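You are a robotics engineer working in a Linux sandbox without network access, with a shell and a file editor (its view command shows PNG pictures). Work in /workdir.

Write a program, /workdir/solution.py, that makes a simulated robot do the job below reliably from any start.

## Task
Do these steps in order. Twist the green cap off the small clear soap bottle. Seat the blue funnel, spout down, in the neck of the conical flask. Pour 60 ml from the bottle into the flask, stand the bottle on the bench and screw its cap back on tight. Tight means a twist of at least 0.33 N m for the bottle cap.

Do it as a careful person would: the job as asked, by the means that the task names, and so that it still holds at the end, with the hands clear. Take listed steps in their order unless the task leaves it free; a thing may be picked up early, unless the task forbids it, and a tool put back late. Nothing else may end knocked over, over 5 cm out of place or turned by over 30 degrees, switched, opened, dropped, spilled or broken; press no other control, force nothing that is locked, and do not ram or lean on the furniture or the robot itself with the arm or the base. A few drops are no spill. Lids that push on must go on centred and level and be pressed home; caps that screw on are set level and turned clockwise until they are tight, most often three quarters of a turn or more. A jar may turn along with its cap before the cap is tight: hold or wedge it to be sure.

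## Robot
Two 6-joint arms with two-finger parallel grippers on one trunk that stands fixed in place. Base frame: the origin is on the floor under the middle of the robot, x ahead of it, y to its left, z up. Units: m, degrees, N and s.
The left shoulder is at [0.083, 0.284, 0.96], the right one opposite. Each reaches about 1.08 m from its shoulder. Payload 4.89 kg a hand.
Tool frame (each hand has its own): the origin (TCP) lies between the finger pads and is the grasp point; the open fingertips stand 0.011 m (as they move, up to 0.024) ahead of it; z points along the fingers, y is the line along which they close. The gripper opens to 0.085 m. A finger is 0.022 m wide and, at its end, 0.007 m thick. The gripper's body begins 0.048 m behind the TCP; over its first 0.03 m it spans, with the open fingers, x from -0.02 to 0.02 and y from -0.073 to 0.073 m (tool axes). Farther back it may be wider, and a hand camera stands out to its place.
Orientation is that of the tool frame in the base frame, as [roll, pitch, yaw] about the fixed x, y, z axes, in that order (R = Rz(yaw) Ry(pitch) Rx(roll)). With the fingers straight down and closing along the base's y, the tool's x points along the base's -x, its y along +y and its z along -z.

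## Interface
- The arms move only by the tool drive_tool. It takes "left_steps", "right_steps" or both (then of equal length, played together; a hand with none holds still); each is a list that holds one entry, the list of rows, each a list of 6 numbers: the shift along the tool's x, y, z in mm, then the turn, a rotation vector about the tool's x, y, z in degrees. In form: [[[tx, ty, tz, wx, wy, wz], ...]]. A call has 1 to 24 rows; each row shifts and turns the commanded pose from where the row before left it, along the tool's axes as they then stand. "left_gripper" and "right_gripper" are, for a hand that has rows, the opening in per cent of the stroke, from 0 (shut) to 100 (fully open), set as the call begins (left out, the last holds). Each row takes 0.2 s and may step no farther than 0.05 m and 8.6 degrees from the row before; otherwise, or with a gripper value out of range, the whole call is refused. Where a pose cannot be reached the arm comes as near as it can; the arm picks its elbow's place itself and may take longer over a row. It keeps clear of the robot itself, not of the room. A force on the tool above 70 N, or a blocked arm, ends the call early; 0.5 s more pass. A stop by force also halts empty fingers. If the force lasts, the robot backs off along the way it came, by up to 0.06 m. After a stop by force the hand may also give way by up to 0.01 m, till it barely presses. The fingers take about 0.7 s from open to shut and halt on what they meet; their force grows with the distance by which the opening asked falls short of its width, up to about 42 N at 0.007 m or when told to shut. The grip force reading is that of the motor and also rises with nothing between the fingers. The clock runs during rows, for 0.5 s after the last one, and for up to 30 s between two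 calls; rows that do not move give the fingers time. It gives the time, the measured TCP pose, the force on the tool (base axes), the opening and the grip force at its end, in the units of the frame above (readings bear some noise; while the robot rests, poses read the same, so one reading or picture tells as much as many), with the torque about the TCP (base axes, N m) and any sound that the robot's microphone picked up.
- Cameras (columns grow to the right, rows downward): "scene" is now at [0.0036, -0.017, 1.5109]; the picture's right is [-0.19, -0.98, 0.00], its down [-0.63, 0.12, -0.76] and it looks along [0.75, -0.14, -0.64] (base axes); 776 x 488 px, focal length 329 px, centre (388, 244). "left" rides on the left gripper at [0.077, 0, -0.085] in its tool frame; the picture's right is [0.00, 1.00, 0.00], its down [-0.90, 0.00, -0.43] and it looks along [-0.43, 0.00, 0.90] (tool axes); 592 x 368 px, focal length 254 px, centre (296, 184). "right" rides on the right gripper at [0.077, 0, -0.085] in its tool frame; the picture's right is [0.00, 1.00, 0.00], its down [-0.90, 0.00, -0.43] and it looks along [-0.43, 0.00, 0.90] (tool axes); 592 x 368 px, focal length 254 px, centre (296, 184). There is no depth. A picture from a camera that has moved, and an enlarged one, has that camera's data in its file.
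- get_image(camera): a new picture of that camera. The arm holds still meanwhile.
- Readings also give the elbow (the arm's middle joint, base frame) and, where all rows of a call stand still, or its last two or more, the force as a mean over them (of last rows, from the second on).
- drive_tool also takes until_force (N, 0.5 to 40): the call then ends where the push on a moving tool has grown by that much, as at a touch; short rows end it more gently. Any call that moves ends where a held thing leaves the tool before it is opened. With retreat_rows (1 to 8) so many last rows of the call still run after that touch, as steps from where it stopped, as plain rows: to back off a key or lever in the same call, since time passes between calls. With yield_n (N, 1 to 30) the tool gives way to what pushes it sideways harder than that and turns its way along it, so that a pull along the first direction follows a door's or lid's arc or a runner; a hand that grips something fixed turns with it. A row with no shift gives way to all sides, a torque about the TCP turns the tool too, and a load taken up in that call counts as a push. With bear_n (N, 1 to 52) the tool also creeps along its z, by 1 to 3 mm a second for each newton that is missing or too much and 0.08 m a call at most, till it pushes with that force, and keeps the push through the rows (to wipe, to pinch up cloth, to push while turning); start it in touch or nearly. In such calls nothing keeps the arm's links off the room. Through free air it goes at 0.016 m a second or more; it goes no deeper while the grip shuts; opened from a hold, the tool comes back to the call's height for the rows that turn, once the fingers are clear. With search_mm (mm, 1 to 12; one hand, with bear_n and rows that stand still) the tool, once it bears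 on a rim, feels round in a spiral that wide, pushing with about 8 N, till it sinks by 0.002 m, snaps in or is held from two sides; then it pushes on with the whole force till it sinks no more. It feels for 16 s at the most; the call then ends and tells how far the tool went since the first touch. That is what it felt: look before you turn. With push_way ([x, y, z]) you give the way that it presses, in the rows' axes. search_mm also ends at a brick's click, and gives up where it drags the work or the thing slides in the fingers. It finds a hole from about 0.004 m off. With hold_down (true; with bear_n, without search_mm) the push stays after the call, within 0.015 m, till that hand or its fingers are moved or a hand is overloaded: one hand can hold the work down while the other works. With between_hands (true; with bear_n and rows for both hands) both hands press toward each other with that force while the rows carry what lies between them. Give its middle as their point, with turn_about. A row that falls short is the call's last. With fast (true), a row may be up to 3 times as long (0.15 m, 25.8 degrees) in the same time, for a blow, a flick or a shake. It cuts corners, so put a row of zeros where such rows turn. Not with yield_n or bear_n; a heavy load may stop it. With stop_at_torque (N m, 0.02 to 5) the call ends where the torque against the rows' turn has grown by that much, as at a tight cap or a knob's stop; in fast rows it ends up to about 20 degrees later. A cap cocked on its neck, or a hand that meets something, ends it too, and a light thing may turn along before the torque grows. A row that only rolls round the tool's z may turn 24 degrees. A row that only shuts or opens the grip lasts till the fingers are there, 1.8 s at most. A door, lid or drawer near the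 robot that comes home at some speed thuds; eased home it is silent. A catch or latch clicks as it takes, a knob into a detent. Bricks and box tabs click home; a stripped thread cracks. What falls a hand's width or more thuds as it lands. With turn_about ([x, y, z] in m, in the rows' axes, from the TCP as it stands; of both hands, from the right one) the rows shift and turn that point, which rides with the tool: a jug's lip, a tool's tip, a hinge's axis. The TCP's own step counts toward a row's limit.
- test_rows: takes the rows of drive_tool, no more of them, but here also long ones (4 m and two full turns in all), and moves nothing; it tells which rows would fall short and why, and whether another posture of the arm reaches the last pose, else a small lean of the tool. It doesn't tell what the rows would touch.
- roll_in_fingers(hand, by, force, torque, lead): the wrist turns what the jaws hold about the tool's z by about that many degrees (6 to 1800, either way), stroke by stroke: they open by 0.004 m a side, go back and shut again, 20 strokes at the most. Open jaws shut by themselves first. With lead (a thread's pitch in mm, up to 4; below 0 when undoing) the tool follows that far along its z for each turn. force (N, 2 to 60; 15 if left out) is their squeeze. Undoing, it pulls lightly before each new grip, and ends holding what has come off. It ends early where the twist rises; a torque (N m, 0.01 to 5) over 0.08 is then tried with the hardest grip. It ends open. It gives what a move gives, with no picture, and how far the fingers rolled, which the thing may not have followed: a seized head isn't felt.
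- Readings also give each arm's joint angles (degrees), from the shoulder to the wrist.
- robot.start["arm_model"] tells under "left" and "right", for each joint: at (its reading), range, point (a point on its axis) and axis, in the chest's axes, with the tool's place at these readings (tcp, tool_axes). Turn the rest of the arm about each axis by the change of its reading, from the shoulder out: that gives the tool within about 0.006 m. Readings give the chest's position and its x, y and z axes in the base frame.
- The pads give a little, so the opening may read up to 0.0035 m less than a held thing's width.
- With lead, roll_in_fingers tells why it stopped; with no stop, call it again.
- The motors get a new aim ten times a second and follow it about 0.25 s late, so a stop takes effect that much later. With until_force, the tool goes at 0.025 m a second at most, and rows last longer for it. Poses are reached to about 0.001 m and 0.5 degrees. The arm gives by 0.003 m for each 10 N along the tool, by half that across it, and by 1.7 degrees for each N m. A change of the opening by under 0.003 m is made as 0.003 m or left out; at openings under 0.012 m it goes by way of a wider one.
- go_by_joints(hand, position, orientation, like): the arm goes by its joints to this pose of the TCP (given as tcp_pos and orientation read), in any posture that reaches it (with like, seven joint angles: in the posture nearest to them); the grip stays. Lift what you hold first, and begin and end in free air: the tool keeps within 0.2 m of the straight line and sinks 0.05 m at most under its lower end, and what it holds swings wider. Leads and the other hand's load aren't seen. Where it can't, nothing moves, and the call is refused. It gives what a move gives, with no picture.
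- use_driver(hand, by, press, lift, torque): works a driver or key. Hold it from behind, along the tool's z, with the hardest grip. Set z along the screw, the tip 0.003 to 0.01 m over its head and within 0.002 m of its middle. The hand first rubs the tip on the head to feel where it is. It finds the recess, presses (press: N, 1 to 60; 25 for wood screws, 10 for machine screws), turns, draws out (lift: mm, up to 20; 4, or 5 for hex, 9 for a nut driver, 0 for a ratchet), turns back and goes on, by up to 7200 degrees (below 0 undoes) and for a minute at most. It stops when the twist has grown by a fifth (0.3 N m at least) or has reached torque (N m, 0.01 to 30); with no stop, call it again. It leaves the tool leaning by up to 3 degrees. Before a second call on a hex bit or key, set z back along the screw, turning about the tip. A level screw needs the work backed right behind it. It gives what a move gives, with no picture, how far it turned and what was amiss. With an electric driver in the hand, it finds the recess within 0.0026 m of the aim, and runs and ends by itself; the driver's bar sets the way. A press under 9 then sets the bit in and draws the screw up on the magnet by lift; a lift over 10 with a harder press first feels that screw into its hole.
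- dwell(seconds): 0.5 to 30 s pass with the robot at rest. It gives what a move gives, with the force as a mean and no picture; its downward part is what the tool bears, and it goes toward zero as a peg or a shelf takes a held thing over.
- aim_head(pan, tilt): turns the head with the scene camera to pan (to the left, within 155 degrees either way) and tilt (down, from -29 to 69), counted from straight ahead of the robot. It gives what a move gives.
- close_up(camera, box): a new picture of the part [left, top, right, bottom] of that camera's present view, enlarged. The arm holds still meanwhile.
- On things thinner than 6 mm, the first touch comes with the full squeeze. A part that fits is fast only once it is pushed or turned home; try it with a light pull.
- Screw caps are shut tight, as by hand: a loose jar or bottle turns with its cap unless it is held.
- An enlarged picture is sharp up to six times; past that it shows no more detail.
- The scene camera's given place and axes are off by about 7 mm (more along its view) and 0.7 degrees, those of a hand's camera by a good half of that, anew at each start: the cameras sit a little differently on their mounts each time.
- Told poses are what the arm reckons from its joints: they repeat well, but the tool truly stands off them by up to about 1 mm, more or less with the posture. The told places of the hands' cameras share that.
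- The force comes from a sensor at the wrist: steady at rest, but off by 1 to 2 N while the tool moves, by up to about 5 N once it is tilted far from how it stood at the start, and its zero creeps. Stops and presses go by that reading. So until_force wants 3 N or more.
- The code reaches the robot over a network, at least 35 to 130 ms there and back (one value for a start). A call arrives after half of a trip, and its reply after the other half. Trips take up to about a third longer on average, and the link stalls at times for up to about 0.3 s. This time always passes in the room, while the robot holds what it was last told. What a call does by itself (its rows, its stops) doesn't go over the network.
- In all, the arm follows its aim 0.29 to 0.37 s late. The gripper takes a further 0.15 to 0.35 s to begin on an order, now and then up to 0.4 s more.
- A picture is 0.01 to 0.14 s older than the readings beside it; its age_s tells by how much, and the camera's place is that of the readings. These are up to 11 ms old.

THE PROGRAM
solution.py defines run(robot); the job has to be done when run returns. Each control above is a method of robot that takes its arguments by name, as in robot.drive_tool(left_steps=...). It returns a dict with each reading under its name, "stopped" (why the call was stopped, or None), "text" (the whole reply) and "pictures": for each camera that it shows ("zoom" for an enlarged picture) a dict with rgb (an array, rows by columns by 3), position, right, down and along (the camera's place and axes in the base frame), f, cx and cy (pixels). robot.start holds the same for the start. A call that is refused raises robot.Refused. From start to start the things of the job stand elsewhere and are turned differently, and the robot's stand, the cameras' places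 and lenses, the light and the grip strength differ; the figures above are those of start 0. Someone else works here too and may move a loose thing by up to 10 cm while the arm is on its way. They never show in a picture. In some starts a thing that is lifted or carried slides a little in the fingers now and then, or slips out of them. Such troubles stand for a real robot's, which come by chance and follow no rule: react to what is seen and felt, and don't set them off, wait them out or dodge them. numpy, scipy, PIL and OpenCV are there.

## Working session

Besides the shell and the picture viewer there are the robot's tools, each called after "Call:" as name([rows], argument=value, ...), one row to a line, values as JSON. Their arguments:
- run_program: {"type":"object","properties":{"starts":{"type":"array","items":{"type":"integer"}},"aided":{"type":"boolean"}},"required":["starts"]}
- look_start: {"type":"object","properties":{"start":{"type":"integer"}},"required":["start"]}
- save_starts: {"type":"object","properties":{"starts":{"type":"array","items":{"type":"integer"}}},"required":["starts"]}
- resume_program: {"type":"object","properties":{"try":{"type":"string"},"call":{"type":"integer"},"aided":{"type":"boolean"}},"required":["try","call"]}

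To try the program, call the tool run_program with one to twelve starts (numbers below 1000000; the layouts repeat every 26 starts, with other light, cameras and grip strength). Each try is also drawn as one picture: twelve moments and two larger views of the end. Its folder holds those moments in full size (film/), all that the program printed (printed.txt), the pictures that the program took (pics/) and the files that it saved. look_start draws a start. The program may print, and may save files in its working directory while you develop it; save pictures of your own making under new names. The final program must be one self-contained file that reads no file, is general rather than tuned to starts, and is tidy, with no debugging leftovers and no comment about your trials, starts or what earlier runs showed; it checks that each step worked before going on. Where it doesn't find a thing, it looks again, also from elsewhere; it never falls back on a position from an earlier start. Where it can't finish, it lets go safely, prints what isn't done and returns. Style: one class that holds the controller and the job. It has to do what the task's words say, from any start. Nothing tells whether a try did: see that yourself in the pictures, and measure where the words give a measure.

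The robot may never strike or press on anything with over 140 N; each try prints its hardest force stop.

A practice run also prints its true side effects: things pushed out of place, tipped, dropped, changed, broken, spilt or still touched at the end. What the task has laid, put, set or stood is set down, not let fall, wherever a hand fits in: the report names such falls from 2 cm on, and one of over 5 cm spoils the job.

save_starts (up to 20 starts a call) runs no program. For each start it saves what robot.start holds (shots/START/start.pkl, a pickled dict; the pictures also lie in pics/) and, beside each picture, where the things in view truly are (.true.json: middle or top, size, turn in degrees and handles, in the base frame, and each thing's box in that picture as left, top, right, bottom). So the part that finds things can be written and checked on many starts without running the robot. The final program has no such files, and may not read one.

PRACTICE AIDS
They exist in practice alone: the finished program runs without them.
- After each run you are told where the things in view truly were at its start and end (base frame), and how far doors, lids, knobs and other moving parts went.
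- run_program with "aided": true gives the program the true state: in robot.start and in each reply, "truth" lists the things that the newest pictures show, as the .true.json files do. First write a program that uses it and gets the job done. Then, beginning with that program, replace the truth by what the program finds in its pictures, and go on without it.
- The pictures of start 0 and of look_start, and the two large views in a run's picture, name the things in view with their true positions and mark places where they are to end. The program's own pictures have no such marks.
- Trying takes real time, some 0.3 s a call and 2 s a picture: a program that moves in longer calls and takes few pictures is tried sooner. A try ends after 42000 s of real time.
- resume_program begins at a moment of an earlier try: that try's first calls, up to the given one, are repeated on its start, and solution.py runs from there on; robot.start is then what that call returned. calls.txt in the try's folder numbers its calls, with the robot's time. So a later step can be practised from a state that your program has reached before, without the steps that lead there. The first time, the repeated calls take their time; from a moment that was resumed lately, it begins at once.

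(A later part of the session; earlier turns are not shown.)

```bash
cd /workdir && sed -n 760,1250p job.py
```

```text
    def owner(self, name):
        """The thing that this one sits on, or else itself."""
        return 'bottle' if name == 'cap' and self.capped else 'flask' if name == 'funnel' and self.seated else name

    def vacant(self, name, origin):
        """Whether no other known thing stands at this place."""
        others = [other for other in self.things if self.owner(other) != self.owner(name) and not self.holder_of(other)]
        return all(norm(self.where(other)[0][:2] - origin[:2]) > 0.04 for other in others)

    def map_bench(self, view):
        """Finds the bench's front edge and the near corner of the blue machine in the head camera's picture."""
        x, y = np.arange(0.45, 1.25, 0.003), np.arange(-0.35, 0.7, 0.003)

        def from_above(tint, height):
            pixels = self.project(view, np.stack(np.broadcast_arrays(x[:, None], y, height), -1)) - 0.5
            return cv2.remap(view.tints[tint], *pixels.astype(np.float32).transpose(2, 0, 1), cv2.INTER_LINEAR,
                             borderMode=cv2.BORDER_REPLICATE)

        darkness = np.median(from_above(DARK, BENCH)[:, y < 0.25], axis=1)
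        darker = darkness > np.median(darkness[(x > 0.8) & (x < 1.1)]) + 4
        self.edge = x[darker & (x < 0.85)].max(initial=0.5) + 0.01
        blueness = from_above(BLUE, BENCH + 0.012)
        blue = (blueness > np.median(blueness[x > self.edge]) + 1.6) & (x[:, None] > self.edge + 0.03)
        count, labels, stats, _ = cv2.connectedComponentsWithStats(
            cv2.morphologyEx(blue.astype(np.uint8), cv2.MORPH_OPEN, np.ones((5, 5))))
        for label in range(1, count):
            if stats[label, cv2.CC_STAT_AREA] * 0.003 ** 2 > 0.025:
                rows, columns = np.nonzero(labels == label)
                self.machine = np.array([np.percentile(x[rows], 0.5), np.percentile(y[columns], 0.3)])

    def take_tint(self, camera):
        """Notes how blue the bare bench looks to a camera."""
        view = self.picture(camera)
        pixels = self.project(view, MIDDLE + self.grid(4, 8, 0) * 0.025).astype(int)
        columns, rows = pixels[np.all((pixels >= 0) & (pixels < view.size), axis=1)].T
        tints = view.tints[:, rows, columns]
        self.plain[camera] = np.median(tints[WATERY, tints[DARK] < np.median(tints[DARK]) + 0.5])

    def survey(self):
        """Calibrates the cameras and finds the things, the bench's edge and the machine."""
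        self.call('aim_head', pan=0, tilt=38)
        for hand in SIDE:
            if not any(self.calibrate_hand(hand, over) for over in ((0.6, 0.21), (0.66, 0.18), (0.55, 0.26))):
                raise RuntimeError(f'the {hand} camera did not make out its fingers')
            self.go(hand, *self.lookout(hand, 1), step=0.04, swing=7)
        for camera in self.mount:
            self.take_tint(camera)
        exact = {}
        for name in ('funnel', 'cap', 'flask'):
            if not self.find(name, ['scene']) and not any(self.find(name, cameras) for cameras in self.vantages(MIDDLE)):
                raise RuntimeError(f'the {name} was not found')
            for camera in sorted(SIDE, key=self.by_distance(self.where(name)[0]).index):
                sight = self.confirm(camera, name, self.where(name)[0], 0.07)
                sight = sight and self.confirm(camera, name, sight.origin)
                if sight:
                    self.doubt.pop(self.owner(name))
                    self.sighted(name, sight)
                    exact[name] = sight.origin
                    break
        for hand in SIDE:
            self.park(hand)
        if not exact:
            raise RuntimeError('the hand cameras made nothing out')
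        view = self.overview()

        def marks_from(eye):
            return [np.concatenate(part) for part in zip(*(self.outline(n, o, UP, eye) for n, o in exact.items()))]

        shifts = self.grid(32, 32, 0) * 0.0015 @ view.axes.T
        if not self.remount(view, marks_from, shifts, [0.004, 0.004, 0.009, 0.45, 0.45, 0.45], 0.008, 2, 0.45):
            raise RuntimeError('the cameras do not agree on where the things are')
        self.map_bench(self.picture('scene'))

    def vantages(self, point, first=None):
        """Yields cameras to look with: as they are, then with the free arms drawn back, then from over the bench."""
        yield self.by_distance(point, first)
        free = [hand for hand in SIDE if not self.held[hand]]
        for hand in free:
            self.park(hand)
        yield self.by_distance(point)
        for hand in free:
            self.lean_in(hand)
            yield [hand]
            self.park(hand)

    def marks(self, name):
        """The things that show where this one is, the best first."""
        if name == 'bottle' and self.capped and name not in self.fallen:
            return ['cap']
        return ['flask', 'funnel'] if name == 'flask' and self.seated else [name]

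    def locate(self, name, hand=None):
        """Finds a resting thing anew, best with the camera of the hand that has to do with it."""
        if not any(self.find(name, cameras) for cameras in self.vantages(self.middle(name), hand)):
            raise RuntimeError(f'the {name} was not found')
        return self.where(name)[0]

    def review(self, target, point):
        """Looks again at the other things that stand round a point; tells whether one of them was moved."""
        moved = False
        for name in list(self.things):
            before = self.where(name)[0]
            if self.owner(name) == name != self.owner(target) and not self.holder_of(name) and norm((before - point)[:2]) < 0.25:
                self.find(name, [c for c in self.by_distance(before) if not self.hidden(c, self.middle(name))][:2])
                moved |= norm(self.where(name)[0] - before) > 0.012
        return moved

    def views_of(self, name, cameras, margin):
        radius, height = np.max(SHAPES[name], axis=0)
        centre = self.middle(name)
        views = [self.close_up(camera, centre, np.hypot(radius, height / 2) + margin)
                 for camera in cameras if not self.hidden(camera, centre)]
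        return [view for view in views if view]

    def refine(self, name, views, origin, axis, shift, tilt):
        """Fits a thing's place and lean to pictures; gives them, and the best share of its outline that fits."""
        height = SHAPES[name][-1][1]
        pivot = origin + axis * height / 2
        move, rotation, shares = self.align(views, lambda eye: self.outline(name, origin, axis, eye), pivot,
                                            self.frame(axis, LEFT + 0.3 * AHEAD), [shift] * 3 + [tilt, tilt, 0],
                                            shift + np.radians(tilt) * height / 2)
        self.note('refine', name, move.round(4), round(self.angle(axis, rotation @ axis), 2), np.round(shares, 2))
        return pivot + move + rotation @ (origin - pivot), rotation @ axis, max(shares)

    def likeliest(self, name, views, guesses, shifts, grain, stiffness=0):
        """Tries guesses (cost, origin, axis) at all the shifts; gives the best as (score, origin, axis)."""
        best = (-np.inf, None, None)
        for cost, origin, axis in guesses:
            scores = -cost - stiffness * np.minimum(norm(shifts, axis=1), 0.014)
            for view in views:
                blur = max(1, 0.65 * grain * view.f / norm(origin - view.eye))
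                scores += self.scan(view, self.outline(name, origin, axis, view.eye), shifts, blur) / len(views)
            if scores.max() > best[0]:
                best = (scores.max(), origin + shifts[scores.argmax()], axis)
        return best

    def examine(self, hand):
        """Measures how a thing lies in a hand, where it may have slid and swung between the pads."""
        load = self.held[hand]
        name, long_slide = load.name, load.name == 'bottle' and self.flip(hand) < 0
        views = self.views_of(name, self.mount, 0.04 if long_slide else 0.012)
        if not views:
            return False
        origin, axis = self.where(name)
        p, R = self.pose(hand)
        swings = [(abs(swing), self.turn(R[:, 1], swing)) for swing in range(-20, 21, 2)]
        guesses = [((0.012 if long_slide else 0.004) * swing, p + turned @ (origin - p), turned @ axis) for swing, turned in swings]
        shifts = self.grid(22, 0, 8) * 0.002 - (0.08 + load.origin[0]) * AHEAD if long_slide else self.grid(8, 0, 8) * 0.002
        best = self.likeliest(name, views, guesses, shifts @ R.T, 0.002, 7 if long_slide else 5)
        *found, share = self.refine(name, views, *best[1:], 0.002, 1.5)
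        self.note('examine', name, (R.T @ (found[0] - origin)).round(4), round(self.angle(axis, found[1]), 1), round(best[0], 2))
        if share > 0.4:
            self.put(name, *found)
        if name == 'bottle':
            # The flat pads keep it square and centred between them.
            load.origin, load.axis = load.origin * [1, 0, 1], self.unit(load.axis * [1, 0, 1])
        return share > 0.4

    def perched(self, name, origin, axis, rise):
        """Measures a thing that should sit on another, perhaps askew or up to `rise` too high. None if it is not there."""
        with self.supposing():
            self.things[name] = (origin, axis)
            views = self.views_of(name, self.mount, 0.016)
        if not views:
            return None
        pivot = origin + axis * SHAPES[name][-1][1] / 2
        leans = [(np.hypot(x, y), self.turn([x, y, 1e-6], np.hypot(x, y))) for x, y, _ in self.grid(2, 2, 0) * 6]
        guesses = [(0.003 * lean, pivot + turned @ (origin - pivot), turned @ axis) for lean, turned in leans]
        best = self.likeliest(name, views, guesses, self.grid(3, 3, 1 + round(rise / 0.004)) * 0.002 + rise / 2 * UP, 0.002, 3)
        *found, share = self.refine(name, views, *best[1:], 0.002, 2)
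        return found if share > 0.5 else None

    def hollow(self, views, origin, axis):
        """Whether the cap's open end is the one that this axis points to: it shows a light rim round a dark inside."""
        votes = 0
        for view in views:
            fitted, _, share = self.refine('cap', [view], origin, axis, 0.004, 0)
            facing = self.unit(view.eye - fitted) @ axis
            x, y, _ = self.frame(axis, view.eye - fitted).T
            around = np.radians(np.arange(0, 360, 15))[:, None, None]
            rings = np.arange(0.002, 0.0171, 0.0005)[:, None] * (np.cos(around) * x + np.sin(around) * y)
            face = fitted + 0.017 * (facing > 0) * axis + rings
            if not self.behind(view.blinds, view.eye, face[:, 15]).any():
                dark = map_coordinates(view.tints[DARK], self.project(view, face).T[::-1] - 0.5, order=1, mode='nearest')
                contrast = np.percentile(dark[:-4], 75) - np.median(dark[-4:].min(0))
                self.note('hollow', view.name, round(facing, 2), round(share, 2), round(contrast, 1))
                votes += share ** 3 * facing ** 3 * min(contrast - 3, 3)
        return votes > 0

    def trace(self, name, cameras):
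        """Searches the bench for a thing that may lie in any way, and notes how it lies."""
        for camera in sorted(cameras, key='scene'.__ne__):
            view = self.overview() if camera == 'scene' else self.picture(camera)
            tiles = [tile for tile in self.grid(2, 4, 0) * 0.12 + [self.edge + 0.27, 0, BENCH]
                     if np.all(abs(self.project(view, tile) - view.centre) < view.size * 0.6)]
            found = [self.likeliest(name, [view], [(0, *rest) for rest in self.resting(name, tile)], self.grid(15, 15, 0) * 0.004, 0.004)
                     for tile in tiles]
            for _, *rest in sorted(found, key=lambda item: -item[0])[:3]:
                self.things[name] = rest
                views = self.views_of(name, self.mount, 0.015)
                if not views:
                    continue
                guesses = [(0, *rest) for rest in self.resting(name, self.middle(name))]
                _, *rest = self.likeliest(name, views, guesses, self.grid(7, 7, 0) * 0.002, 0.002)
                origin, axis, share = self.refine(name, views, *rest, 0.002, 4)
                if share > 0.55:
                    if abs(axis[2]) > 0.9:
                        origin, axis = np.r_[origin[:2], rest[0][2]], rest[1]
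                    if name == 'cap' and self.hollow(views, origin, axis):
                        origin, axis = origin + 0.017 * axis, -axis
                    self.things[name] = (origin, axis)
                    if axis[2] < 0.9:
                        self.fallen[name] = (origin[2] - BENCH, axis)
                    return True
        return False

    def retrieve(self, name):
        """Finds out where and how a thing has come to rest that got away from a hand."""
        self.fallen.pop(name, None)
        self.doubt.pop(name, None)
        self.things[name] = self.standing(name, self.where(name)[0])
        if name == 'flask' or name == 'bottle' and not self.capped:
            return self.locate(name)
        found = None
        if name == 'cap':
            found = self.perched(name, self.locate('bottle') + CAP_SEAT * UP, UP, 0.016)
            if found:
                self.fallen[name] = (found[0][2] - BENCH, UP)
                self.things[name] = (found[0], UP)
        elif name == 'funnel':
            found = self.seated = self.perched(name, self.locate('flask') + FUNNEL_SEAT * UP, -UP, 0) is not None
        if not found and not any(self.trace(name, cameras) for cameras in self.vantages(self.middle(name))):
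            raise RuntimeError(f'the {name} was not found again')

    # ------------------------------------------------------------------ picking and placing

    def choose(self, hand, flip, options, skip=(), width=None):
        """Of (cost, poses) options, the one with the most clearance for its cost, as (merit, poses)."""
        best = (-1, None)
        for cost, poses in sorted(options, key=lambda option: option[0]):
            if ROOMY - cost <= best[0]:
                break
            room = self.room(hand, poses, flip, skip, width)
            if room > 0.004:
                descent = self.line(hand, poses[0], self.cruise(hand, *poses[0], flip), flip, step=0.05)
                room = min(room, ROOMY, self.room(hand, descent, flip, skip, width))
                stretch = max(0, 25 - min(self.posture(hand, p, R, flip).joints[3] for p, R in poses))
                if room > 0.004 and room - cost - 0.0005 * stretch > best[0]:
                    best = (room - cost - 0.0005 * stretch, poses)
        return best

    @staticmethod
    def run_in(p, R, length):
        return [(p - back * R[:, 2], R) for back in (length, length / 2, 0)]

    def bottle_grasp(self, hand, origin, height=STEADY_GRIP):
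        """Level fingers round the bottle's body."""
        p = np.r_[origin[:2], BENCH + height]
        options = []
        for swing in range(-72, 73, 6):
            R = self.aim(self.bearing(hand, p) + swing, 7, 180)
            options += [(0.0001 * abs(swing) + 0.15 * (0.07 - length), self.run_in(p - 0.006 * R[:, 2], R, length))
                        for length in (0.07, 0.02)]
        return self.choose(hand, -1, options, ('bottle', 'arm'), 0.085)

    def cap_grasp(self, hand, origin, facing=None):
        """Upright fingers round the cap, with the camera looking toward `facing` if that can be."""
        p = origin + CAP_GRIP * UP
        facing = self.bearing(hand, p) if facing is None else facing
        options = [(0.0001 * abs(swing), self.run_in(p, self.aim(facing + swing, 90), 0.06)) for swing in range(-90, 91, 15)]
        return self.choose(hand, 1, options, ('cap', 'bottle', 'arm') if origin[2] > BENCH + 0.1 else ('cap', 'arm'), 0.06)

    def slanting_grasp(self, hand, name, origin):
        """Slanting fingers round the slim end of a thing: the funnel's spout, a neck or the cap."""
        origin, axis = self.standing(name, origin)
        heading = np.degrees(np.arctan2(axis[1], axis[0]))
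        if abs(axis[2]) > 0.9:
            height, back, pitches = {'funnel': (0.103, 0.005, (45, 55, 35)), 'bottle': (0.135, 0.009, (45, 55, 35)),
                                     'flask': (0.12, 0.005, (45, 55, 35)), 'cap': (0.017, 0.013, (55, 65))}[name]
            p = np.r_[origin[:2], BENCH + height]
            ways = [(0.0001 * abs(swing), self.bearing(hand, p) + swing, pitch) for swing in range(-70, 71, 10) for pitch in pitches]
        elif name == 'funnel':
            p, back, ways = origin + 0.09 * axis, 0.013, [(0, heading + 180, pitch) for pitch in (50, 60, 70, 80)]
        elif name == 'bottle':
            p, back, ways = origin + 0.07 * axis, 0.004, [(0, heading + 180, pitch) for pitch in (55, 45, 65)]
        else:
            p, back, ways = origin + 0.007 * axis, 0.014, [(0, heading, pitch) for pitch in (55, 70, 88)]
        options = []
        for cost, azimuth, pitch in ways:
            for roll in (0,) if name == 'funnel' and axis[2] > 0.9 else (0, 180):
                R = self.aim(azimuth, pitch, roll)
                options.append((cost + 0.0003 * abs(pitch - ways[0][2]) + 0.00002 * roll, self.run_in(p - back * R[:, 2], R, 0.07)))
        return self.choose(hand, 1, options, (name, *self.marks(name), 'arm'), 0.085 if name == 'bottle' else 0.06)

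    def reach_for(self, hand, name, flip, grasp_at, opening):
        """Brings the open fingers round a resting thing, and looks again at each stage in case something was moved."""
        if self.flip(hand) != flip:
            self.park(hand, flip)
        for _ in range(5):
            planned = self.where(name)[0]
            poses = grasp_at(planned)[1]
            if poses is None:
                raise RuntimeError(f'no room for the {hand} hand at the {name}')
            for stage, (p, R) in enumerate((self.cruise(hand, *poses[0]), poses[0], poses[-1])):
                shift, here = self.where(name)[0] - planned, self.pose(hand)
                if stage == 0:
                    self.travel(hand, p, R, opening)
                    if self.review(name, planned):
                        break
                elif stage == 1 and norm(p - poses[-1][0]) > 0.05:
                    self.go(hand, p + shift, R)
                elif self.go(hand, p + shift, R, step=0.005, until_force=4):
                    self.go(hand, *here)
                    self.locate(name, hand)
                    break
                at = self.pose(hand)[0]
                if norm(self.locate(name, hand) - planned) > 0.012 or norm(self.pose(hand)[0] - at) > 0.01:
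                    break
            else:
                return self.trim(hand, p + self.where(name)[0] - planned, R)
        raise RuntimeError(f'the {hand} hand did not get to the {name}')

    def holding(self, hand, origin, axis, toward):
        """The tool pose that puts the load at a place, with the fingers pointing as near `toward` as can be."""
        load = self.held[hand]
        R = self.frame(axis, toward) @ self.frame(load.axis, UP if abs(load.axis[2]) < 0.95 else AHEAD).T
        return origin - R @ load.origin, R

    def touch_down(self, hand, p, R, spare=0.006):
        """Lowers the load slowly to a pose, and a little beyond, until it is borne."""
        if not self.go(hand, p + 0.004 * UP, R, step=0.003, until_force=4):
            if not self.go(hand, p - spare * UP, R, step=0.001, until_force=4):
                raise RuntimeError(f'the {self.held[hand].name} found nothing to rest on')

    def free_spots(self, name, distances, near):
        """Spots on the bare front of the bench, first those that are near and keep these distances from other things."""
        spots = np.mgrid[0.06:0.36:0.02, -0.4:0.4:0.02, 0:1].reshape(3, -1).T + [self.edge, 0, BENCH]
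        spots = np.vstack([np.r_[near[:2], BENCH], spots])
        crowding = np.maximum(self.edge + 0.055 - spots[:, 0], 0)
        for other in self.things:
            if other != name:
                crowding += np.maximum(distances[other] - norm((spots - self.where(other)[0])[:, :2], axis=1), 0)
        if self.machine is not None:
            crowding += np.maximum(0.12 - norm(np.maximum(self.machine - spots[:, :2], 0), axis=1), 0)
        order = np.argsort(norm((spots - near)[:, :2], axis=1) + 8 * crowding)
        return spots[order[(crowding[order] < 0.06) & (spots[order, 0] > self.edge + 0.05)]]

    @contextmanager
    def supposing(self):
        """Lets a plan be tried on a changed world, which is put back afterwards."""
        kept = dict(self.things), dict(self.held), dict(self.read), self.seated
        try:
            yield
        finally:
            self.things, self.held, self.read, self.seated = kept

    def pretend_to_steady(self, hand, spot):
        """Within `supposing`: the bottle stands at a spot and this hand holds it."""
        self.held = dict.fromkeys(SIDE)
        self.things['bottle'] = (spot, UP)
        p, R = self.bottle_grasp(hand, spot)[1][-1]
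        self.held[hand] = SimpleNamespace(name='bottle', origin=R.T @ (spot - p), axis=R.T @ UP)
        self.read = {**self.read, hand + '_tcp_pos': p, hand + '_joint angles': self.posture(hand, p, R, -1).joints,
                     hand + '_orientation': Rotation.from_matrix(R).as_euler('xyz', degrees=True)}

    def stand(self, hand, spot, anyhow=False):
        """Stands the held thing on the bench, or lays it there if any way will do, and keeps hold of it."""
        self.lift(hand)
        name = self.held[hand].name
        upright = abs(self.held[hand].axis[2]) > 0.95
        options = []
        for origin, axis in self.resting(name, spot)[:None if anyhow else 1]:
            for swing in range(-72, 73, 6) if abs(axis[2]) > 0.9 else (0,):
                toward = self.level(self.bearing(hand, spot) + swing + 180 * upright) if abs(axis[2]) > 0.9 else -UP
                p, R = self.holding(hand, origin, axis, toward)
                options.append((0.0001 * abs(swing) + 0.005 * (1 - axis[2]), [(p + 0.025 * UP, R), (p, R)]))
        poses = self.choose(hand, self.flip(hand), options, ('arm',), 0.085)[1]
        if poses is None:
            raise RuntimeError(f'no room to stand the {name}')
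        load, (p, R) = self.held[hand], poses[-1]
        origin, axis = p + R @ load.origin, R @ load.axis
        self.travel(hand, *self.cruise(hand, *poses[0]))
        if self.review(name, spot) and self.room(hand, poses, skip=('arm',), width=0.085) < 0.008:
            raise RuntimeError(f'the place for the {name} is no longer free')
        self.go(hand, *poses[0])
        self.examine(hand)
        p, R = self.holding(hand, origin, axis, R[:, 0 if abs(load.axis[2]) > 0.95 else 2])
        self.touch_down(hand, p, R, max(0.015, p[2] - BENCH - POUR_GRIP + 0.004))
        self.put(name, np.r_[self.where(name)[0][:2], origin[2]], self.where(name)[1])
        if axis[2] < 0.9:
            self.fallen[name] = (origin[2] - BENCH, axis)

    def release(self, hand, leave=True):
        """Lets go of a thing that stands on the bench."""
        name = self.held[hand].name
        self.let_go(hand, 100)
        self.things[name] = self.standing(name, self.where(name)[0])
        if leave:
            self.park(hand)

    def fetch(self, name, *spots):
        """Brings a thing that is awkward to get at to the best of some spots, held by its top."""
        origin = self.where(name)[0]
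        hand, spot = max(((hand, spot) for hand in SIDE if not self.held[hand] for spot in spots),
                         key=lambda way: min(self.slanting_grasp(way[0], name, at)[0] for at in (origin, way[1])))
        if not self.held[OTHER[hand]]:
            self.park(OTHER[hand])
        self.reach_for(hand, name, 1, lambda at: self.slanting_grasp(hand, name, at), 70)
        self.take(hand, name, 0.024, 0.04)
        self.stand(hand, spot)
        self.release(hand)

    # ------------------------------------------------------------------ the bottle and its cap

    def holder_of(self, name):
        return next((hand for hand, load in self.held.items() if load and load.name == name), None)

    def work_spot(self, holder):
        """Where the bottle can stand so that both hands get at it and it is out of the way, as (merit, spot)."""
        spots = self.free_spots('bottle', {'flask': 0.19, 'funnel': 0.17, 'cap': 0.13 * (not self.capped)}, self.things['bottle'][0])
        spots = spots[norm((spots - self.base(OTHER[holder]))[:, :2], axis=1) < 0.86]
        best = (-1, None)
        with self.supposing():
            self.held = dict.fromkeys(SIDE)
            for spot in spots[:80]:
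                self.things['bottle'] = (spot, UP)
                merit = self.bottle_grasp(holder, spot)[0]
                if merit > best[0]:
                    merit = min(merit, self.cap_grasp(OTHER[holder], spot + CAP_SEAT * UP)[0])
                if merit > best[0] and not self.seated:
                    merit = min(merit, self.slanting_grasp(self.funnel_hands()[0], 'funnel', self.where('funnel')[0])[0] + 0.008)
                if merit > best[0]:
                    best = (merit, spot)
                if best[0] > ROOMY - 0.008:
                    break
        return best

    def holder_merit(self, hand):
        """How well a hand suits the holding of the bottle, in view of all that is still to be done."""
        origin = self.things['bottle'][0]
        merit, spot = self.work_spot(hand)
        if spot is None:
            return -2
        with self.supposing():
            self.held = dict.fromkeys(SIDE)
            merit += max(self.bottle_grasp(hand, origin)[0], -0.01) - 0.05 * norm(spot - origin)
            if not self.seated:
                self.seated = True
                merit += self.pouring_merit(hand)
            elif not self.capped:
                self.pretend_to_steady(hand, spot)
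                merit += max(self.cap_grasp(OTHER[hand], self.where('cap')[0])[0], -0.03)
        return merit

    def hold_bottle(self, hand, height):
        if self.bottle_grasp(hand, self.where('bottle')[0], height)[0] < 0.006:
            self.fetch('bottle', self.work_spot(hand)[1])
        self.reach_for(hand, 'bottle', -1, lambda at: self.bottle_grasp(hand, at, height), 100)
        self.take(hand, 'bottle', 0.055, 0.064)

    def steady_bottle(self, holder):
        """Gets the bottle held upright on the bench where the other hand reaches its cap."""
        self.hold_bottle(holder, STEADY_GRIP)
        origin = self.where('bottle')[0]
        if not self.seated or self.cap_grasp(OTHER[holder], origin + CAP_SEAT * UP)[0] < 0.012:
            spot = self.work_spot(holder)[1]
            if norm(origin - spot) > 0.005:
                self.stand(holder, spot)
                self.release(holder, leave=False)
                self.hold_bottle(holder, STEADY_GRIP)

    def share_out(self):
        """Which hand is to hold the bottle, and which to turn its cap."""
        self.locate('bottle')
        merit, holder = max((self.holder_merit(hand), hand) for hand in SIDE)
        if merit < -1.5:
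            raise RuntimeError('no free place for the bottle')
        return holder, OTHER[holder]

    def stand_bottle(self):
        """Leaves the bottle standing on the bench, if a hand has it."""
        hand = self.holder_of('bottle')
        if hand:
            if self.where('bottle')[0][2] > BENCH + 0.006:
                spot = self.work_spot(max(SIDE, key=self.holder_merit))[1]
                self.stand(hand, self.things['bottle'][0] if spot is None else spot)
            self.release(hand)

    def unscrew(self, capper):
        """Twists the cap off the held bottle and lifts it clear."""
        self.reach_for(capper, 'cap', 1, lambda at: self.cap_grasp(capper, at), 70)
```

```bash
cd /workdir && sed -n 1250,1793p job.py | cut -c1-200 | head -c 29500
```

```text
        self.reach_for(capper, 'cap', 1, lambda at: self.cap_grasp(capper, at), 70)
        replies = (self.call('roll_in_fingers', hand=capper, by=-900, force=40, lead=-THREAD) for _ in range(3))
        if not any('come off' in str(reply['stopped']) for reply in replies):
            raise RuntimeError('the cap did not come off')
        p = self.pose(capper)[0]
        self.capped = False
        self.things['cap'] = (p - CAP_GRIP * UP, UP)
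        self.take(capper, 'cap', 0.032, 0.04)
        if self.go(capper, p + 0.035 * UP, step=0.005, until_force=8):
            self.let_go(capper, 70)
            self.capped = True
            raise RuntimeError('the cap still hangs on its thread')

    def uncap(self):
        if self.capped:
            holder, capper = self.share_out()
            self.steady_bottle(holder)
            self.unscrew(capper)
            self.leave_cap(capper)
            self.stand_bottle()

    def cap_spot(self, hand):
        """A free spot for the cap that this hand reaches from above."""
        near = self.where('bottle')[0] - 0.1 * SIDE[hand] * LEFT
        spots = self.free_spots('cap', {'bottle': 0.16, 'flask': 0.17, 'funnel': 0.15}, near)
        for reach, merit in ((0.83, ROOMY - 0.01), (0.88, 0.012)):
            for spot in spots:
                if norm((spot - self.base(hand))[:2]) < reach and self.cap_grasp(hand, spot)[0] > merit:
                    return spot
        raise RuntimeError('no free place for the cap')

    def leave_cap(self, hand):
        """Stands the cap on the bench, open end down; if it is held by that end, the other hand takes it over first."""
        if self.held[hand].axis[2] > -0.7:
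            hand = self.pass_cap(hand)
        self.stand(hand, self.cap_spot(hand))
        self.release(hand)

    def pass_cap(self, giver):
        taker = OTHER[giver]
        self.park(taker, 1)
        spot = np.array([max(0.66, self.edge + 0.06), 0, BENCH + 0.33])
        self.travel(giver, *self.holding(giver, spot, -self.level(68 * SIDE[taker]), AHEAD - UP))
        for back in (0.09, 0.04):
            self.examine(giver)
            origin, axis = self.where('cap')
            across = self.pose(giver)[1][:, 1]
            R = self.frame(-axis, -across * np.sign(across[2]))
            self.go(taker, origin + (CAP_GRIP + back) * axis, R, opening=60)
        if not self.examine(giver):
            raise RuntimeError('the cap was not made out in the hand')
        origin, axis = self.where('cap')
        self.creep(taker, origin + CAP_GRIP * axis, self.frame(-axis, R[:, 0]), force=4)
        self.take(taker, 'cap', 0.032, 0.04)
        self.let_go(giver, 60)
        self.go(taker, self.pose(taker)[0] + 0.08 * axis)
        self.park(giver)
        return taker

    def pick_up(self, name):
        """Picks up the cap or the shut bottle after it has fallen over, or the cap after it has fallen back onto the neck."""
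        def grasp(hand, at):
            return self.cap_grasp(hand, at) if self.where(name)[1][2] > 0.9 else self.slanting_grasp(hand, name, at)

        hand = max(SIDE, key=lambda h: grasp(h, self.where(name)[0])[0])
        self.reach_for(hand, name, 1, lambda at: grasp(hand, at), 70 if name == 'cap' else 100)
        width = 2 * SHAPES[name][1][0]
        self.take(hand, name, width - 0.005, width + 0.004)
        return hand

    # ------------------------------------------------------------------ the funnel

    def funnel_hands(self):
        """Which hand picks the funnel up, and which takes it over and seats it."""
        flask, funnel = self.where('flask')[0], self.where('funnel')[0]
        far = {hand: max(norm((funnel - self.base(hand))[:2]), norm((flask - self.base(OTHER[hand]))[:2]) - 0.05) for hand in SIDE}
        picker = 'right' if far['right'] < max(far['left'], 1.03) else 'left'
        return picker, OTHER[picker]

    def pinch(self, hand, around):
        """Poses that lead the fingers along the funnel's wall onto its rim, `around` degrees from its nearest side."""
        origin, axis = self.where('funnel')
        outward = self.turn(axis, around) @ self.frame(axis, -AHEAD if self.holder_of('funnel') else UP)[:, 0]
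        R = self.frame(np.cos(np.radians(PINCH)) * axis - np.sin(np.radians(PINCH)) * outward,
                       np.cross(axis, outward) * -SIDE[hand])
        return self.run_in(origin + 0.0555 * outward + 0.005 * R[:, 2], R, 0.075)

    def rim_grasp(self, hand, tab):
        """The best pinch on the funnel's rim that keeps away from its tab, as (merit, poses)."""
        origin, axis = self.where('funnel')
        options = [(0.0002 * abs(around), self.pinch(hand, around)) for around in range(-60, 61, 10)]
        options = [(cost, poses) for cost, poses in options
                   if tab is None or self.angle(self.frame(axis, poses[-1][0] - origin)[:, 0], tab) > 35]
        return self.choose(hand, 1, options, ('funnel',), 0.04)

    def find_tab(self, view):
        """The way from the funnel's axis to the tab on its rim, or None if it does not show."""
        origin, axis = self.where('funnel')
        best, most = None, 0.5
        for around in range(0, 360, 4):
            outward = self.turn(axis, around) @ self.frame(axis, -AHEAD)[:, 0]
            along = np.cross(axis, outward)
            spots = [origin + r * outward + t * along for r in (0.063, 0.068, 0.073) for t in (-0.004, 0.004, -0.018, 0.018)]
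            pixels = self.project(view, np.array(spots))
            blue = map_coordinates(view.tints[BLUE], pixels.T[::-1] - 0.5, order=1, cval=np.nan).reshape(3, 2, 2)
            contrast = np.min(blue[:, 0].min(1) - blue[:, 1].max(1))
            if contrast > most:
                best, most = outward, contrast
        self.note('tab', best, most)
        return best

    def hand_over(self, picker, seater):
        """Turns the funnel's mouth to the other hand, which pinches its rim."""
        axis = -SIDE[picker] * LEFT
        self.travel(picker, *self.holding(picker, np.array([max(0.74, self.edge + 0.12), 0, BENCH + 0.28]), axis, self.aim(0, 30)[:, 2]))
        self.examine(picker)
        p, R = self.pinch(seater, 0)[0]
        self.travel(seater, p - 0.05 * R[:, 2], R, 100)
        if not self.examine(picker):
            raise RuntimeError('the funnel was not made out in the hand')
        axis = self.where('funnel')[1]
        poses = self.rim_grasp(seater, self.find_tab(self.picture(seater)))[1]
        if poses is None:
            raise RuntimeError('no room to take the funnel over')
        self.go(seater, *poses[0], opening=40)
        self.creep(seater, *poses[-1], force=4)
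        self.take(seater, 'funnel', 0, 0.012)
        self.let_go(picker, 60)
        p, R = self.pose(picker)
        self.go(picker, p + 0.04 * axis - 0.05 * R[:, 2])

    def seat_pose(self, hand, azimuth, lift=0.0, lean=0):
        """The tool pose that has the funnel `lift` short of its seat, its axis leaning through the flask's mouth."""
        axis = self.turn(self.level(azimuth - 90), lean * min(lift / 0.08, 1)) @ -UP
        mouth = self.where('flask')[0] + 0.135 * UP
        return self.holding(hand, mouth - (FUNNEL_SEAT - 0.135 + lift) * axis, axis, self.level(azimuth))

    def seat_way(self, hand):
        """The best way to bring the funnel into the flask, as (merit, azimuth, lean)."""
        bearing = self.bearing(hand, self.where('flask')[0])
        best = (-1, None, None)
        for lean in (0, 14):
            for swing in sorted(range(-80, 81, 10), key=abs):
                poses = [self.seat_pose(hand, bearing + swing, lift, lean) for lift in (0.085, 0.04, 0)]
                poses.append(self.run_in(*poses[-1], 0.05)[0])
                merit = self.choose(hand, 1, [(0.0001 * abs(swing) + 0.0002 * lean, poses)], ('flask', 'arm'), 0.03)[0]
                if merit > best[0]:
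                    best = (merit, bearing + swing, lean)
        return best

    def pick_up_funnel(self):
        """Gets the funnel pinched by its rim: straight from the bench if it lies that way, else by way of the other hand."""
        for hand in SIDE:
            self.park(hand, 1)
        self.locate('flask')
        self.locate('funnel')
        picker, seater = self.funnel_hands()
        if 'funnel' in self.fallen:
            tab = self.find_tab(self.close_up('scene', self.middle('funnel'), 0.11))
            if self.rim_grasp(seater, tab)[0] > 0.01:
                self.reach_for(seater, 'funnel', 1, lambda at: self.rim_grasp(seater, tab), 40)
                return self.take(seater, 'funnel', 0, 0.012)
        if self.slanting_grasp(picker, 'funnel', self.where('funnel')[0])[1] is None:
            picker, seater = seater, picker
        self.reach_for(picker, 'funnel', 1, lambda at: self.slanting_grasp(picker, 'funnel', at), 70)
        self.take(picker, 'funnel', 0.008, 0.022)
        self.hand_over(picker, seater)

    def seat_funnel(self):
        if not self.seated:
            hand = self.holder_of('funnel')
            if hand is None:
                self.pick_up_funnel()
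            elif self.held[hand].axis[2] < 0.5:
                self.hand_over(hand, OTHER[hand])
            self.lower_funnel(self.holder_of('funnel'))
        self.locate('flask')
        origin, axis = self.where('funnel')
        found = self.perched('funnel', origin, axis, 0)
        self.note('seated', found and (found[0] - origin, self.angle(found[1], axis)))
        if found is None or abs(found[0][2] - origin[2]) > 0.01:
            self.things['funnel'] = (origin, axis)
            self.seated = False
            self.astray.add('funnel')
            raise RuntimeError('the funnel does not sit in the flask')
        self.tab = self.find_tab(self.close_up('scene', origin, 0.09))

    def lower_funnel(self, hand):
        """Lets the pinched funnel down into the flask's neck and leaves it there."""
        self.examine(hand)
        self.park(OTHER[hand])
        for _ in range(4):
            flask = self.locate('flask')
            _, azimuth, lean = self.seat_way(hand)
            if azimuth is None:
                self.move_flask()
                continue
            self.travel(hand, *self.seat_pose(hand, azimuth, 0.085, lean))
            if norm(self.locate('flask') - flask) < 0.012 and not self.review('flask', flask):
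                break
        else:
            raise RuntimeError('the funnel did not get to the flask')
        self.examine(hand)
        self.go(hand, *self.seat_pose(hand, azimuth, 0.078, lean))
        way = [self.seat_pose(hand, azimuth, lift, lean) for lift in np.linspace(0.074, 0.01, 17)]
        p, R = self.seat_pose(hand, azimuth)
        if self.follow(hand, way, until_force=3):
            self.go(hand, *self.seat_pose(hand, azimuth, 0.095, lean), step=0.01)
            raise RuntimeError('the spout met the flask')
        self.touch_down(hand, p, R, 0.012)
        self.note('seat early', self.pose(hand)[0][2] - p[2])
        self.let_go(hand, 30)
        self.seated = True
        self.go(hand, self.pose(hand)[0] - 0.05 * R[:, 2], step=0.005)
        self.park(hand)

    def move_flask(self):
        """Brings a flask that no hand can work at a little nearer."""
        near = self.where('flask')[0] - 0.04 * AHEAD
        self.fetch('flask', *self.free_spots('flask', {'bottle': 0.17, 'cap': 0.15, 'funnel': 0}, near)[:1])

    # ------------------------------------------------------------------ pouring

    def pour_pose(self, hand, azimuth, sense, tilt):
        """The tool pose that tips the bottle sideways by `tilt`. Its lip is then past the funnel's middle,
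        so that what runs back along the neck still drips into the funnel."""
        way = self.level(azimuth + 90 * sense)
        tip = self.turn(np.cross(UP, way), tilt)
        steep = np.radians(np.clip(tilt, 45, 92))
        lip = self.where('funnel')[0] + (0.027 * np.sin(steep) + 0.09 * np.cos(steep)) * UP - 0.01 * self.level(azimuth)
        lip = lip + np.interp(tilt, (0, 40, 82), (-0.13, -0.06, 0.003)) * way
        return self.holding(hand, lip - tip @ (0.138 * UP + 0.0145 * way), tip @ UP, self.level(azimuth))

    def pour_way(self, hand):
        """The best way to pour with this hand, as (merit, azimuth, sense)."""
        bearing = self.bearing(hand, self.where('funnel')[0])
        best = (-1, None, None)
        for swing in sorted(range(-60, 61, 10), key=abs):
            for sense in (SIDE[hand], -SIDE[hand]):
                poses = [self.pour_pose(hand, bearing + swing, sense, tilt) for tilt in (0, 20, 40, 55, 68, 80, 92, 104)]
                merit = self.choose(hand, -1, [(0.00005 * abs(swing), poses)], ('arm',), 0.06)[0]
                if merit > best[0]:
                    best = (merit, bearing + swing, sense)
        return best

    def gauge_pose(self, hand, busy):
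        """A pose from which this hand's camera has a close, low view of the flask and is clear of the `busy` balls."""
        flask = self.where('flask')[0]
        options = []
        for distance, rise in ((0.26, 20), (0.34, 20), (0.45, 24), (0.6, 28)):
            for swing in range(-70, 71, 10):
                azimuth = self.bearing(hand, flask) + swing
                R = self.aim(azimuth, rise + 25)
                p = flask + 0.01 * UP - distance * self.aim(azimuth, rise)[:, 2] - R @ EYE
                swept = self.swept_balls(hand, [(p, R)], 1)
                behind = flask + 0.11 * self.level(azimuth)
                sight = flask + np.linspace(-0.2, 0.1, 20)[:, None] * self.level(azimuth)
                plain = behind[0] > self.edge + 0.01 and (self.machine is None or np.any(behind[:2] < self.machine - 0.02))
                if plain and swept and self.apart(swept[0], busy) > 0.02 and self.gap('cap', sight).min() > 0.04:
                    options.append((0.00005 * abs(swing) + 0.04 * (distance - 0.26), [(p, R)]))
        poses = self.choose(hand, 1, options)[1]
        return poses[0] if poses else self.lookout(hand, 1)

    def gauge(self, camera):
        """How many ml the flask holds once the liquid has come to rest."""
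        origin = self.where('flask')[0]
        readings = [np.nan]
        for _ in range(8):
            self.call('dwell', seconds=1.5)
            view = self.close_up(camera, origin + 0.015 * UP, 0.045)
            readings.append(self.read_level(view, origin) if view else np.nan)
            if abs(readings[-1] - readings[-2]) < 0.8:
                return readings[-1]
        self.letdowns[OTHER[camera]] += 1
        raise RuntimeError('the level in the flask was not made out')

    def read_level(self, view, origin):
        """The ml in the flask, from the height of the liquid's far edge over the near edge of the floor."""
        near, across, _ = self.frame(UP, view.eye - origin).T
        radii, heights = np.array(FLASK_INSIDE[1:-1]).T
        wide = int(4 * norm(view.eye - origin) / view.f / 0.0001)

        def darkening(side, radius, height):
            """How much darker the picture is just below each arc than just above it."""
            around = np.radians(np.linspace(-45, 45, 31))[:, None]
            arcs = origin + radius[:, None, None] * (side * np.cos(around) * near + np.sin(around) * across)
            pixels = self.project(view, arcs + height[:, None, None] * UP) - 0.5
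            dark = np.median(map_coordinates(view.tints[WATERY], pixels.T[::-1], order=1, mode='nearest'), axis=0)
            return np.convolve(np.pad(dark, wide, 'edge'), np.r_[[-1] * wide, 0, [1] * wide] / wide, 'valid')

        floors = np.arange(0, 0.006, 0.0001)
        step = -darkening(1, np.full(len(floors), radii[0]), floors)
        self.note('floor', floors[step.argmax()], step.max().round(2))
        if step.max() < 1:
            return np.nan
        origin = origin + (floors[step.argmax()] - heights[0]) * UP
        levels = np.arange(heights[0], 0.032, 0.0001)
        radius = np.interp(levels, heights, radii)
        step = darkening(-1, radius, levels)
        self.note('level', levels[step.argmax()], step.max().round(2))
        if step.max() < 1.1:
            return 0
        top = np.nonzero(step >= max(1.1, 0.6 * step.max()))[0][-1]
        first = max(top - 10, 0)
        level = levels[first + step[first:top + 1].argmax()] - MENISCUS
        return 1e6 * np.pi * 0.0001 * (radius[levels < level] ** 2).sum()

    @staticmethod
    def dose(top, rows):
        """The bottle's tilt, row by row, while it gives one dose."""
        return [*np.linspace(top - 15, top, 9)[1:], *[top] * rows, top - 5, top - 11, top - 17]

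    def outflow(self, content, top, rows):
        """The ml that a dose gives. The lip is a weir: the flow grows with the square of the excess."""
        left = np.array(content, float)
        tilts = self.dose(top, rows)
        for tilt in np.interp(np.arange(0, len(tilts) - 1, 0.25), np.arange(len(tilts)), tilts):
            left = left - 0.05 * 0.0103 * np.maximum(left - np.interp(tilt, *CAPACITY.T), 0) ** 2
        return content - left

    def pouring_merit(self, hand):
        axis = self.aim(0, 7, 180).T @ UP
        with self.supposing():
            self.held[hand] = SimpleNamespace(name='bottle', origin=0.006 * UP - POUR_GRIP * axis, axis=axis)
            return self.pour_way(hand)[0]

    def check_pour_grip(self, hand):
        if -self.held[hand].origin[0] > POUR_GRIP + 0.022:
            raise RuntimeError('the bottle has slid too far in the fingers')

    def get_ready_to_pour(self):
        """Brings the bottle upright beside the funnel and a camera to the flask. Gives the hand and its way to pour."""
        origin = self.locate('bottle')
        self.locate('flask')
        pourer = max(SIDE, key=lambda hand: 3 * self.pouring_merit(hand) - 0.15 * self.letdowns[hand]
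                     + max(self.bottle_grasp(hand, origin, POUR_GRIP)[0], -0.02))
        watcher = OTHER[pourer]
        self.park(watcher, 1)
        self.hold_bottle(pourer, POUR_GRIP)
        self.lift(pourer)
        self.check_pour_grip(pourer)
        for _ in range(4):
            flask = self.locate('flask')
            _, azimuth, sense = self.pour_way(pourer)
            if azimuth is None:
                self.letdowns[pourer] += 1
                raise RuntimeError('no room to pour')
            poses = [self.pour_pose(pourer, azimuth, sense, tilt) for tilt in (0, 25, 50, 75, 100)]
            self.travel(pourer, *poses[0])
            post = self.gauge_pose(watcher, self.swept_balls(pourer, poses, -1)[1])
            self.travel(watcher, *post)
            if norm(self.locate('flask') - flask) < 0.012:
                self.travel(watcher, *post)
                return pourer, azimuth, sense
            self.park(watcher)
        raise RuntimeError('the flask does not stay put')

    def take_stock(self, camera):
        """Reads the flask, and works out from the doses given how full the bottle is: at most, while no level shows."""
        now = self.gauge(camera)
        if self.doses:
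            before = after = np.arange(30.0, 260)
            for dose in self.doses:
                after = after - self.outflow(after, *dose)
            self.content = np.interp(max(now - self.poured, 0.2) if now else PUDDLE, before - after, after)
        if now:
            self.poured, self.doses = now, []
        elif self.poured:
            raise RuntimeError('the level in the flask was lost from sight')
        self.note('STOCK', round(now, 1), 'content', round(self.content, 1))

    def next_dose(self):
        """The tilt and the rows to stay at it for a dose that surely gives no more than is missing."""
        missing = WANTED - self.poured
        share = max(0.8 * missing, min(missing, 5)) - PUDDLE * bool(self.doses)
        rows = 8 if share > 12 else 3
        tops = np.arange(66, 104, 0.1)
        return next((top for top in tops if self.outflow(self.content, top, rows) >= share), tops[-1]), rows

    def pour(self):
        """Pours in doses; after each, the level in the flask tells what is missing and how full the bottle is."""
        if self.poured > WANTED - 1.5:
            return
        pourer, azimuth, sense = self.get_ready_to_pour()

        def tip(tilts):
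            now = self.angle(self.where('bottle')[1], UP)
            lead = np.linspace(now, tilts[0], int(abs(tilts[0] - now) / 5.5) + 2)[1:-1]
            poses = [self.pour_pose(pourer, azimuth, sense, tilt) for tilt in (*lead, *tilts)]
            self.follow(pourer, self.line(pourer, self.pose(pourer), poses[0]) + poses[1:])

        try:
            for _ in range(14):
                self.take_stock(OTHER[pourer])
                if self.poured > WANTED - 1.5:
                    break
                self.examine(pourer)
                self.check_pour_grip(pourer)
                top, rows = self.next_dose()
                self.note('DOSE', round(top, 1), rows)
                if self.room(pourer, [self.pour_pose(pourer, azimuth, sense, top - less) for less in (0, 17)]) < 0.003:
                    raise RuntimeError('the bottle would touch the funnel')
                tip([top - 15])
                self.doses.append((top, rows))
                tip(self.dose(top, rows))
            else:
                raise RuntimeError('the bottle gives too little')
        finally:
            if self.held[pourer]:
                tip([0])
        self.park(OTHER[pourer])

    # ------------------------------------------------------------------ closing the bottle

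    def set_cap(self, capper):
        """Lets the held cap down over the neck and leaves it there, loose."""
        origin = self.where('bottle')[0]
        poses = self.cap_grasp(capper, origin + CAP_SEAT * UP)[1]
        if poses is None:
            raise RuntimeError('no room over the bottle')
        facing = poses[-1][1][:, 0]
        self.travel(capper, *self.holding(capper, origin + 0.16 * UP, UP, facing))
        self.examine(capper)
        self.go(capper, *self.holding(capper, origin + 0.143 * UP, UP, facing), step=0.006, until_force=4)
        self.trim(capper, *self.holding(capper, origin + 0.143 * UP, UP, facing))
        p, R = self.holding(capper, origin + CAP_SEAT * UP, UP, facing)
        self.touch_down(capper, p, R)
        self.note('cap early', self.pose(capper)[0][2] - p[2])
        if self.pose(capper)[0][2] - p[2] > 0.009:
            self.follow(capper, [self.pose(capper)] * 4, bear_n=8, search_mm=8)
            self.note('cap early', self.pose(capper)[0][2] - p[2])
        if self.pose(capper)[0][2] - p[2] > 0.009:
            self.astray.add('cap')
            raise RuntimeError('the cap did not go over the neck')
        self.let_go(capper, 60)
        self.capped = True

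    def measure_cap(self):
        """The cap's middle as it sits on the bottle, how far above its tight seat it is, and its lean."""
        origin, axis = self.where('cap')
        found, lean, share = self.refine('cap', self.views_of('cap', SIDE, 0.008), origin + 0.0015 * UP, UP, 0.003, 3)
        if share < 0.4:
            raise RuntimeError('the cap was not made out on the bottle')
        self.note('CAP', (found - origin).round(4), round(self.angle(lean, UP), 1))
        return found + 0.0085 * lean, found[2] - BENCH - CAP_SEAT, self.angle(lean, UP)

    def tighten(self, capper):
        p = self.measure_cap()[0] + (CAP_GRIP - 0.0085) * UP
        self.trim(capper, p, self.frame(-UP, self.pose(capper)[1][:, 0]))
        rolled = 0
        for _ in range(3):
            reply = self.call('roll_in_fingers', hand=capper, by=720, force=40, torque=TIGHT, lead=THREAD)
            rolled += reply['fingers rolled']
            if reply['stopped']:
                break
        self.fingers(capper, 70)
        self.go(capper, p + 0.05 * UP)
        if 'torque asked for' not in str(reply['stopped']):
            raise RuntimeError('the cap did not come tight')
        _, height, lean = self.measure_cap()
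        if rolled < 150 or height > 0.005 or lean > 8:
            raise RuntimeError('the cap has jammed askew')
        self.tight = True

    def recap(self):
        if not self.tight:
            self.locate('cap')
            holder, capper = self.share_out()
            with self.supposing():
                self.pretend_to_steady(holder, self.work_spot(holder)[1])
                spot = None if self.capped or self.cap_grasp(capper, self.where('cap')[0])[0] > 0.008 else self.cap_spot(capper)
            if spot is not None:
                self.fetch('cap', spot)
            self.steady_bottle(holder)
            if self.capped:
                self.unscrew(capper)
            else:
                self.reach_for(capper, 'cap', 1, lambda at: self.cap_grasp(capper, at), 70)
                self.take(capper, 'cap', 0.032, 0.04)
            self.set_cap(capper)
            self.tighten(capper)
            self.park(capper)
        self.stand_bottle()

    # ------------------------------------------------------------------ the job

    def recover(self):
        """Clears up after a mishap, so that the step can be begun anew."""
        self.call('dwell', seconds=1.5)
        if all(load and load.name == 'funnel' for load in self.held.values()):
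            self.let_go(min(SIDE, key=lambda hand: self.held[hand].axis[2]), 60)
        for hand in SIDE:
            if not self.held[hand]:
                self.fingers(hand, 100)
                self.park(hand)
        if self.holder_of('cap'):
            self.leave_cap(self.holder_of('cap'))
        self.stand_bottle()
        for name in sorted(self.astray):
            self.retrieve(name)
            self.astray.remove(name)
        if 'bottle' in self.fallen:
            self.pick_up('bottle')
            self.stand_bottle()
        if 'cap' in self.fallen:
            self.leave_cap(self.pick_up('cap'))

    def give_up(self):
        """Sets down whatever the hands hold and draws them back."""
        for hand, load in list(self.held.items()):
            try:
                if load and self.where(load.name)[0][2] > BENCH + 0.006:
                    # The funnel may have to be laid on its side, and then it rolls.
                    back = self.edge + (0.2 if load.name == 'funnel' else 0.08)
                    spots = self.free_spots(load.name, dict.fromkeys(SHAPES, 0.15), np.array([back, -0.3 * SIDE[hand], BENCH]))
                    self.stand(hand, spots[spots[:, 0] > back - 0.03][0], anyhow=load.name != 'bottle')
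                if load:
                    self.release(hand)
                self.park(hand)
            except (RuntimeError, IndexError) as trouble:
                print(f'The {hand} hand stays where it is: {trouble}.')

    def run(self):
        steps = [('find the things', self.survey), ('twist the cap off', self.uncap), ('seat the funnel', self.seat_funnel),
                 (f'pour {WANTED} ml', self.pour), ('stand the bottle', self.stand_bottle), ('screw the cap on', self.recap),
                 ('leave the funnel seated', self.seat_funnel)]
        for number, (what, step) in enumerate(steps):
            for attempt in range(7):
                try:
                    if attempt:
                        self.recover()
                    step()
                    break
                except RuntimeError as trouble:
                    print(f'Trying to {what}: {trouble}.')
            else:
                self.give_up()
                print('Not done: ' + '; '.join(what for what, _ in steps[number:]) + '.')
                return
        print(f'Done; the flask holds {self.poured:.0f} ml.')


def run(robot):
    SoapJob(robot).run()
```

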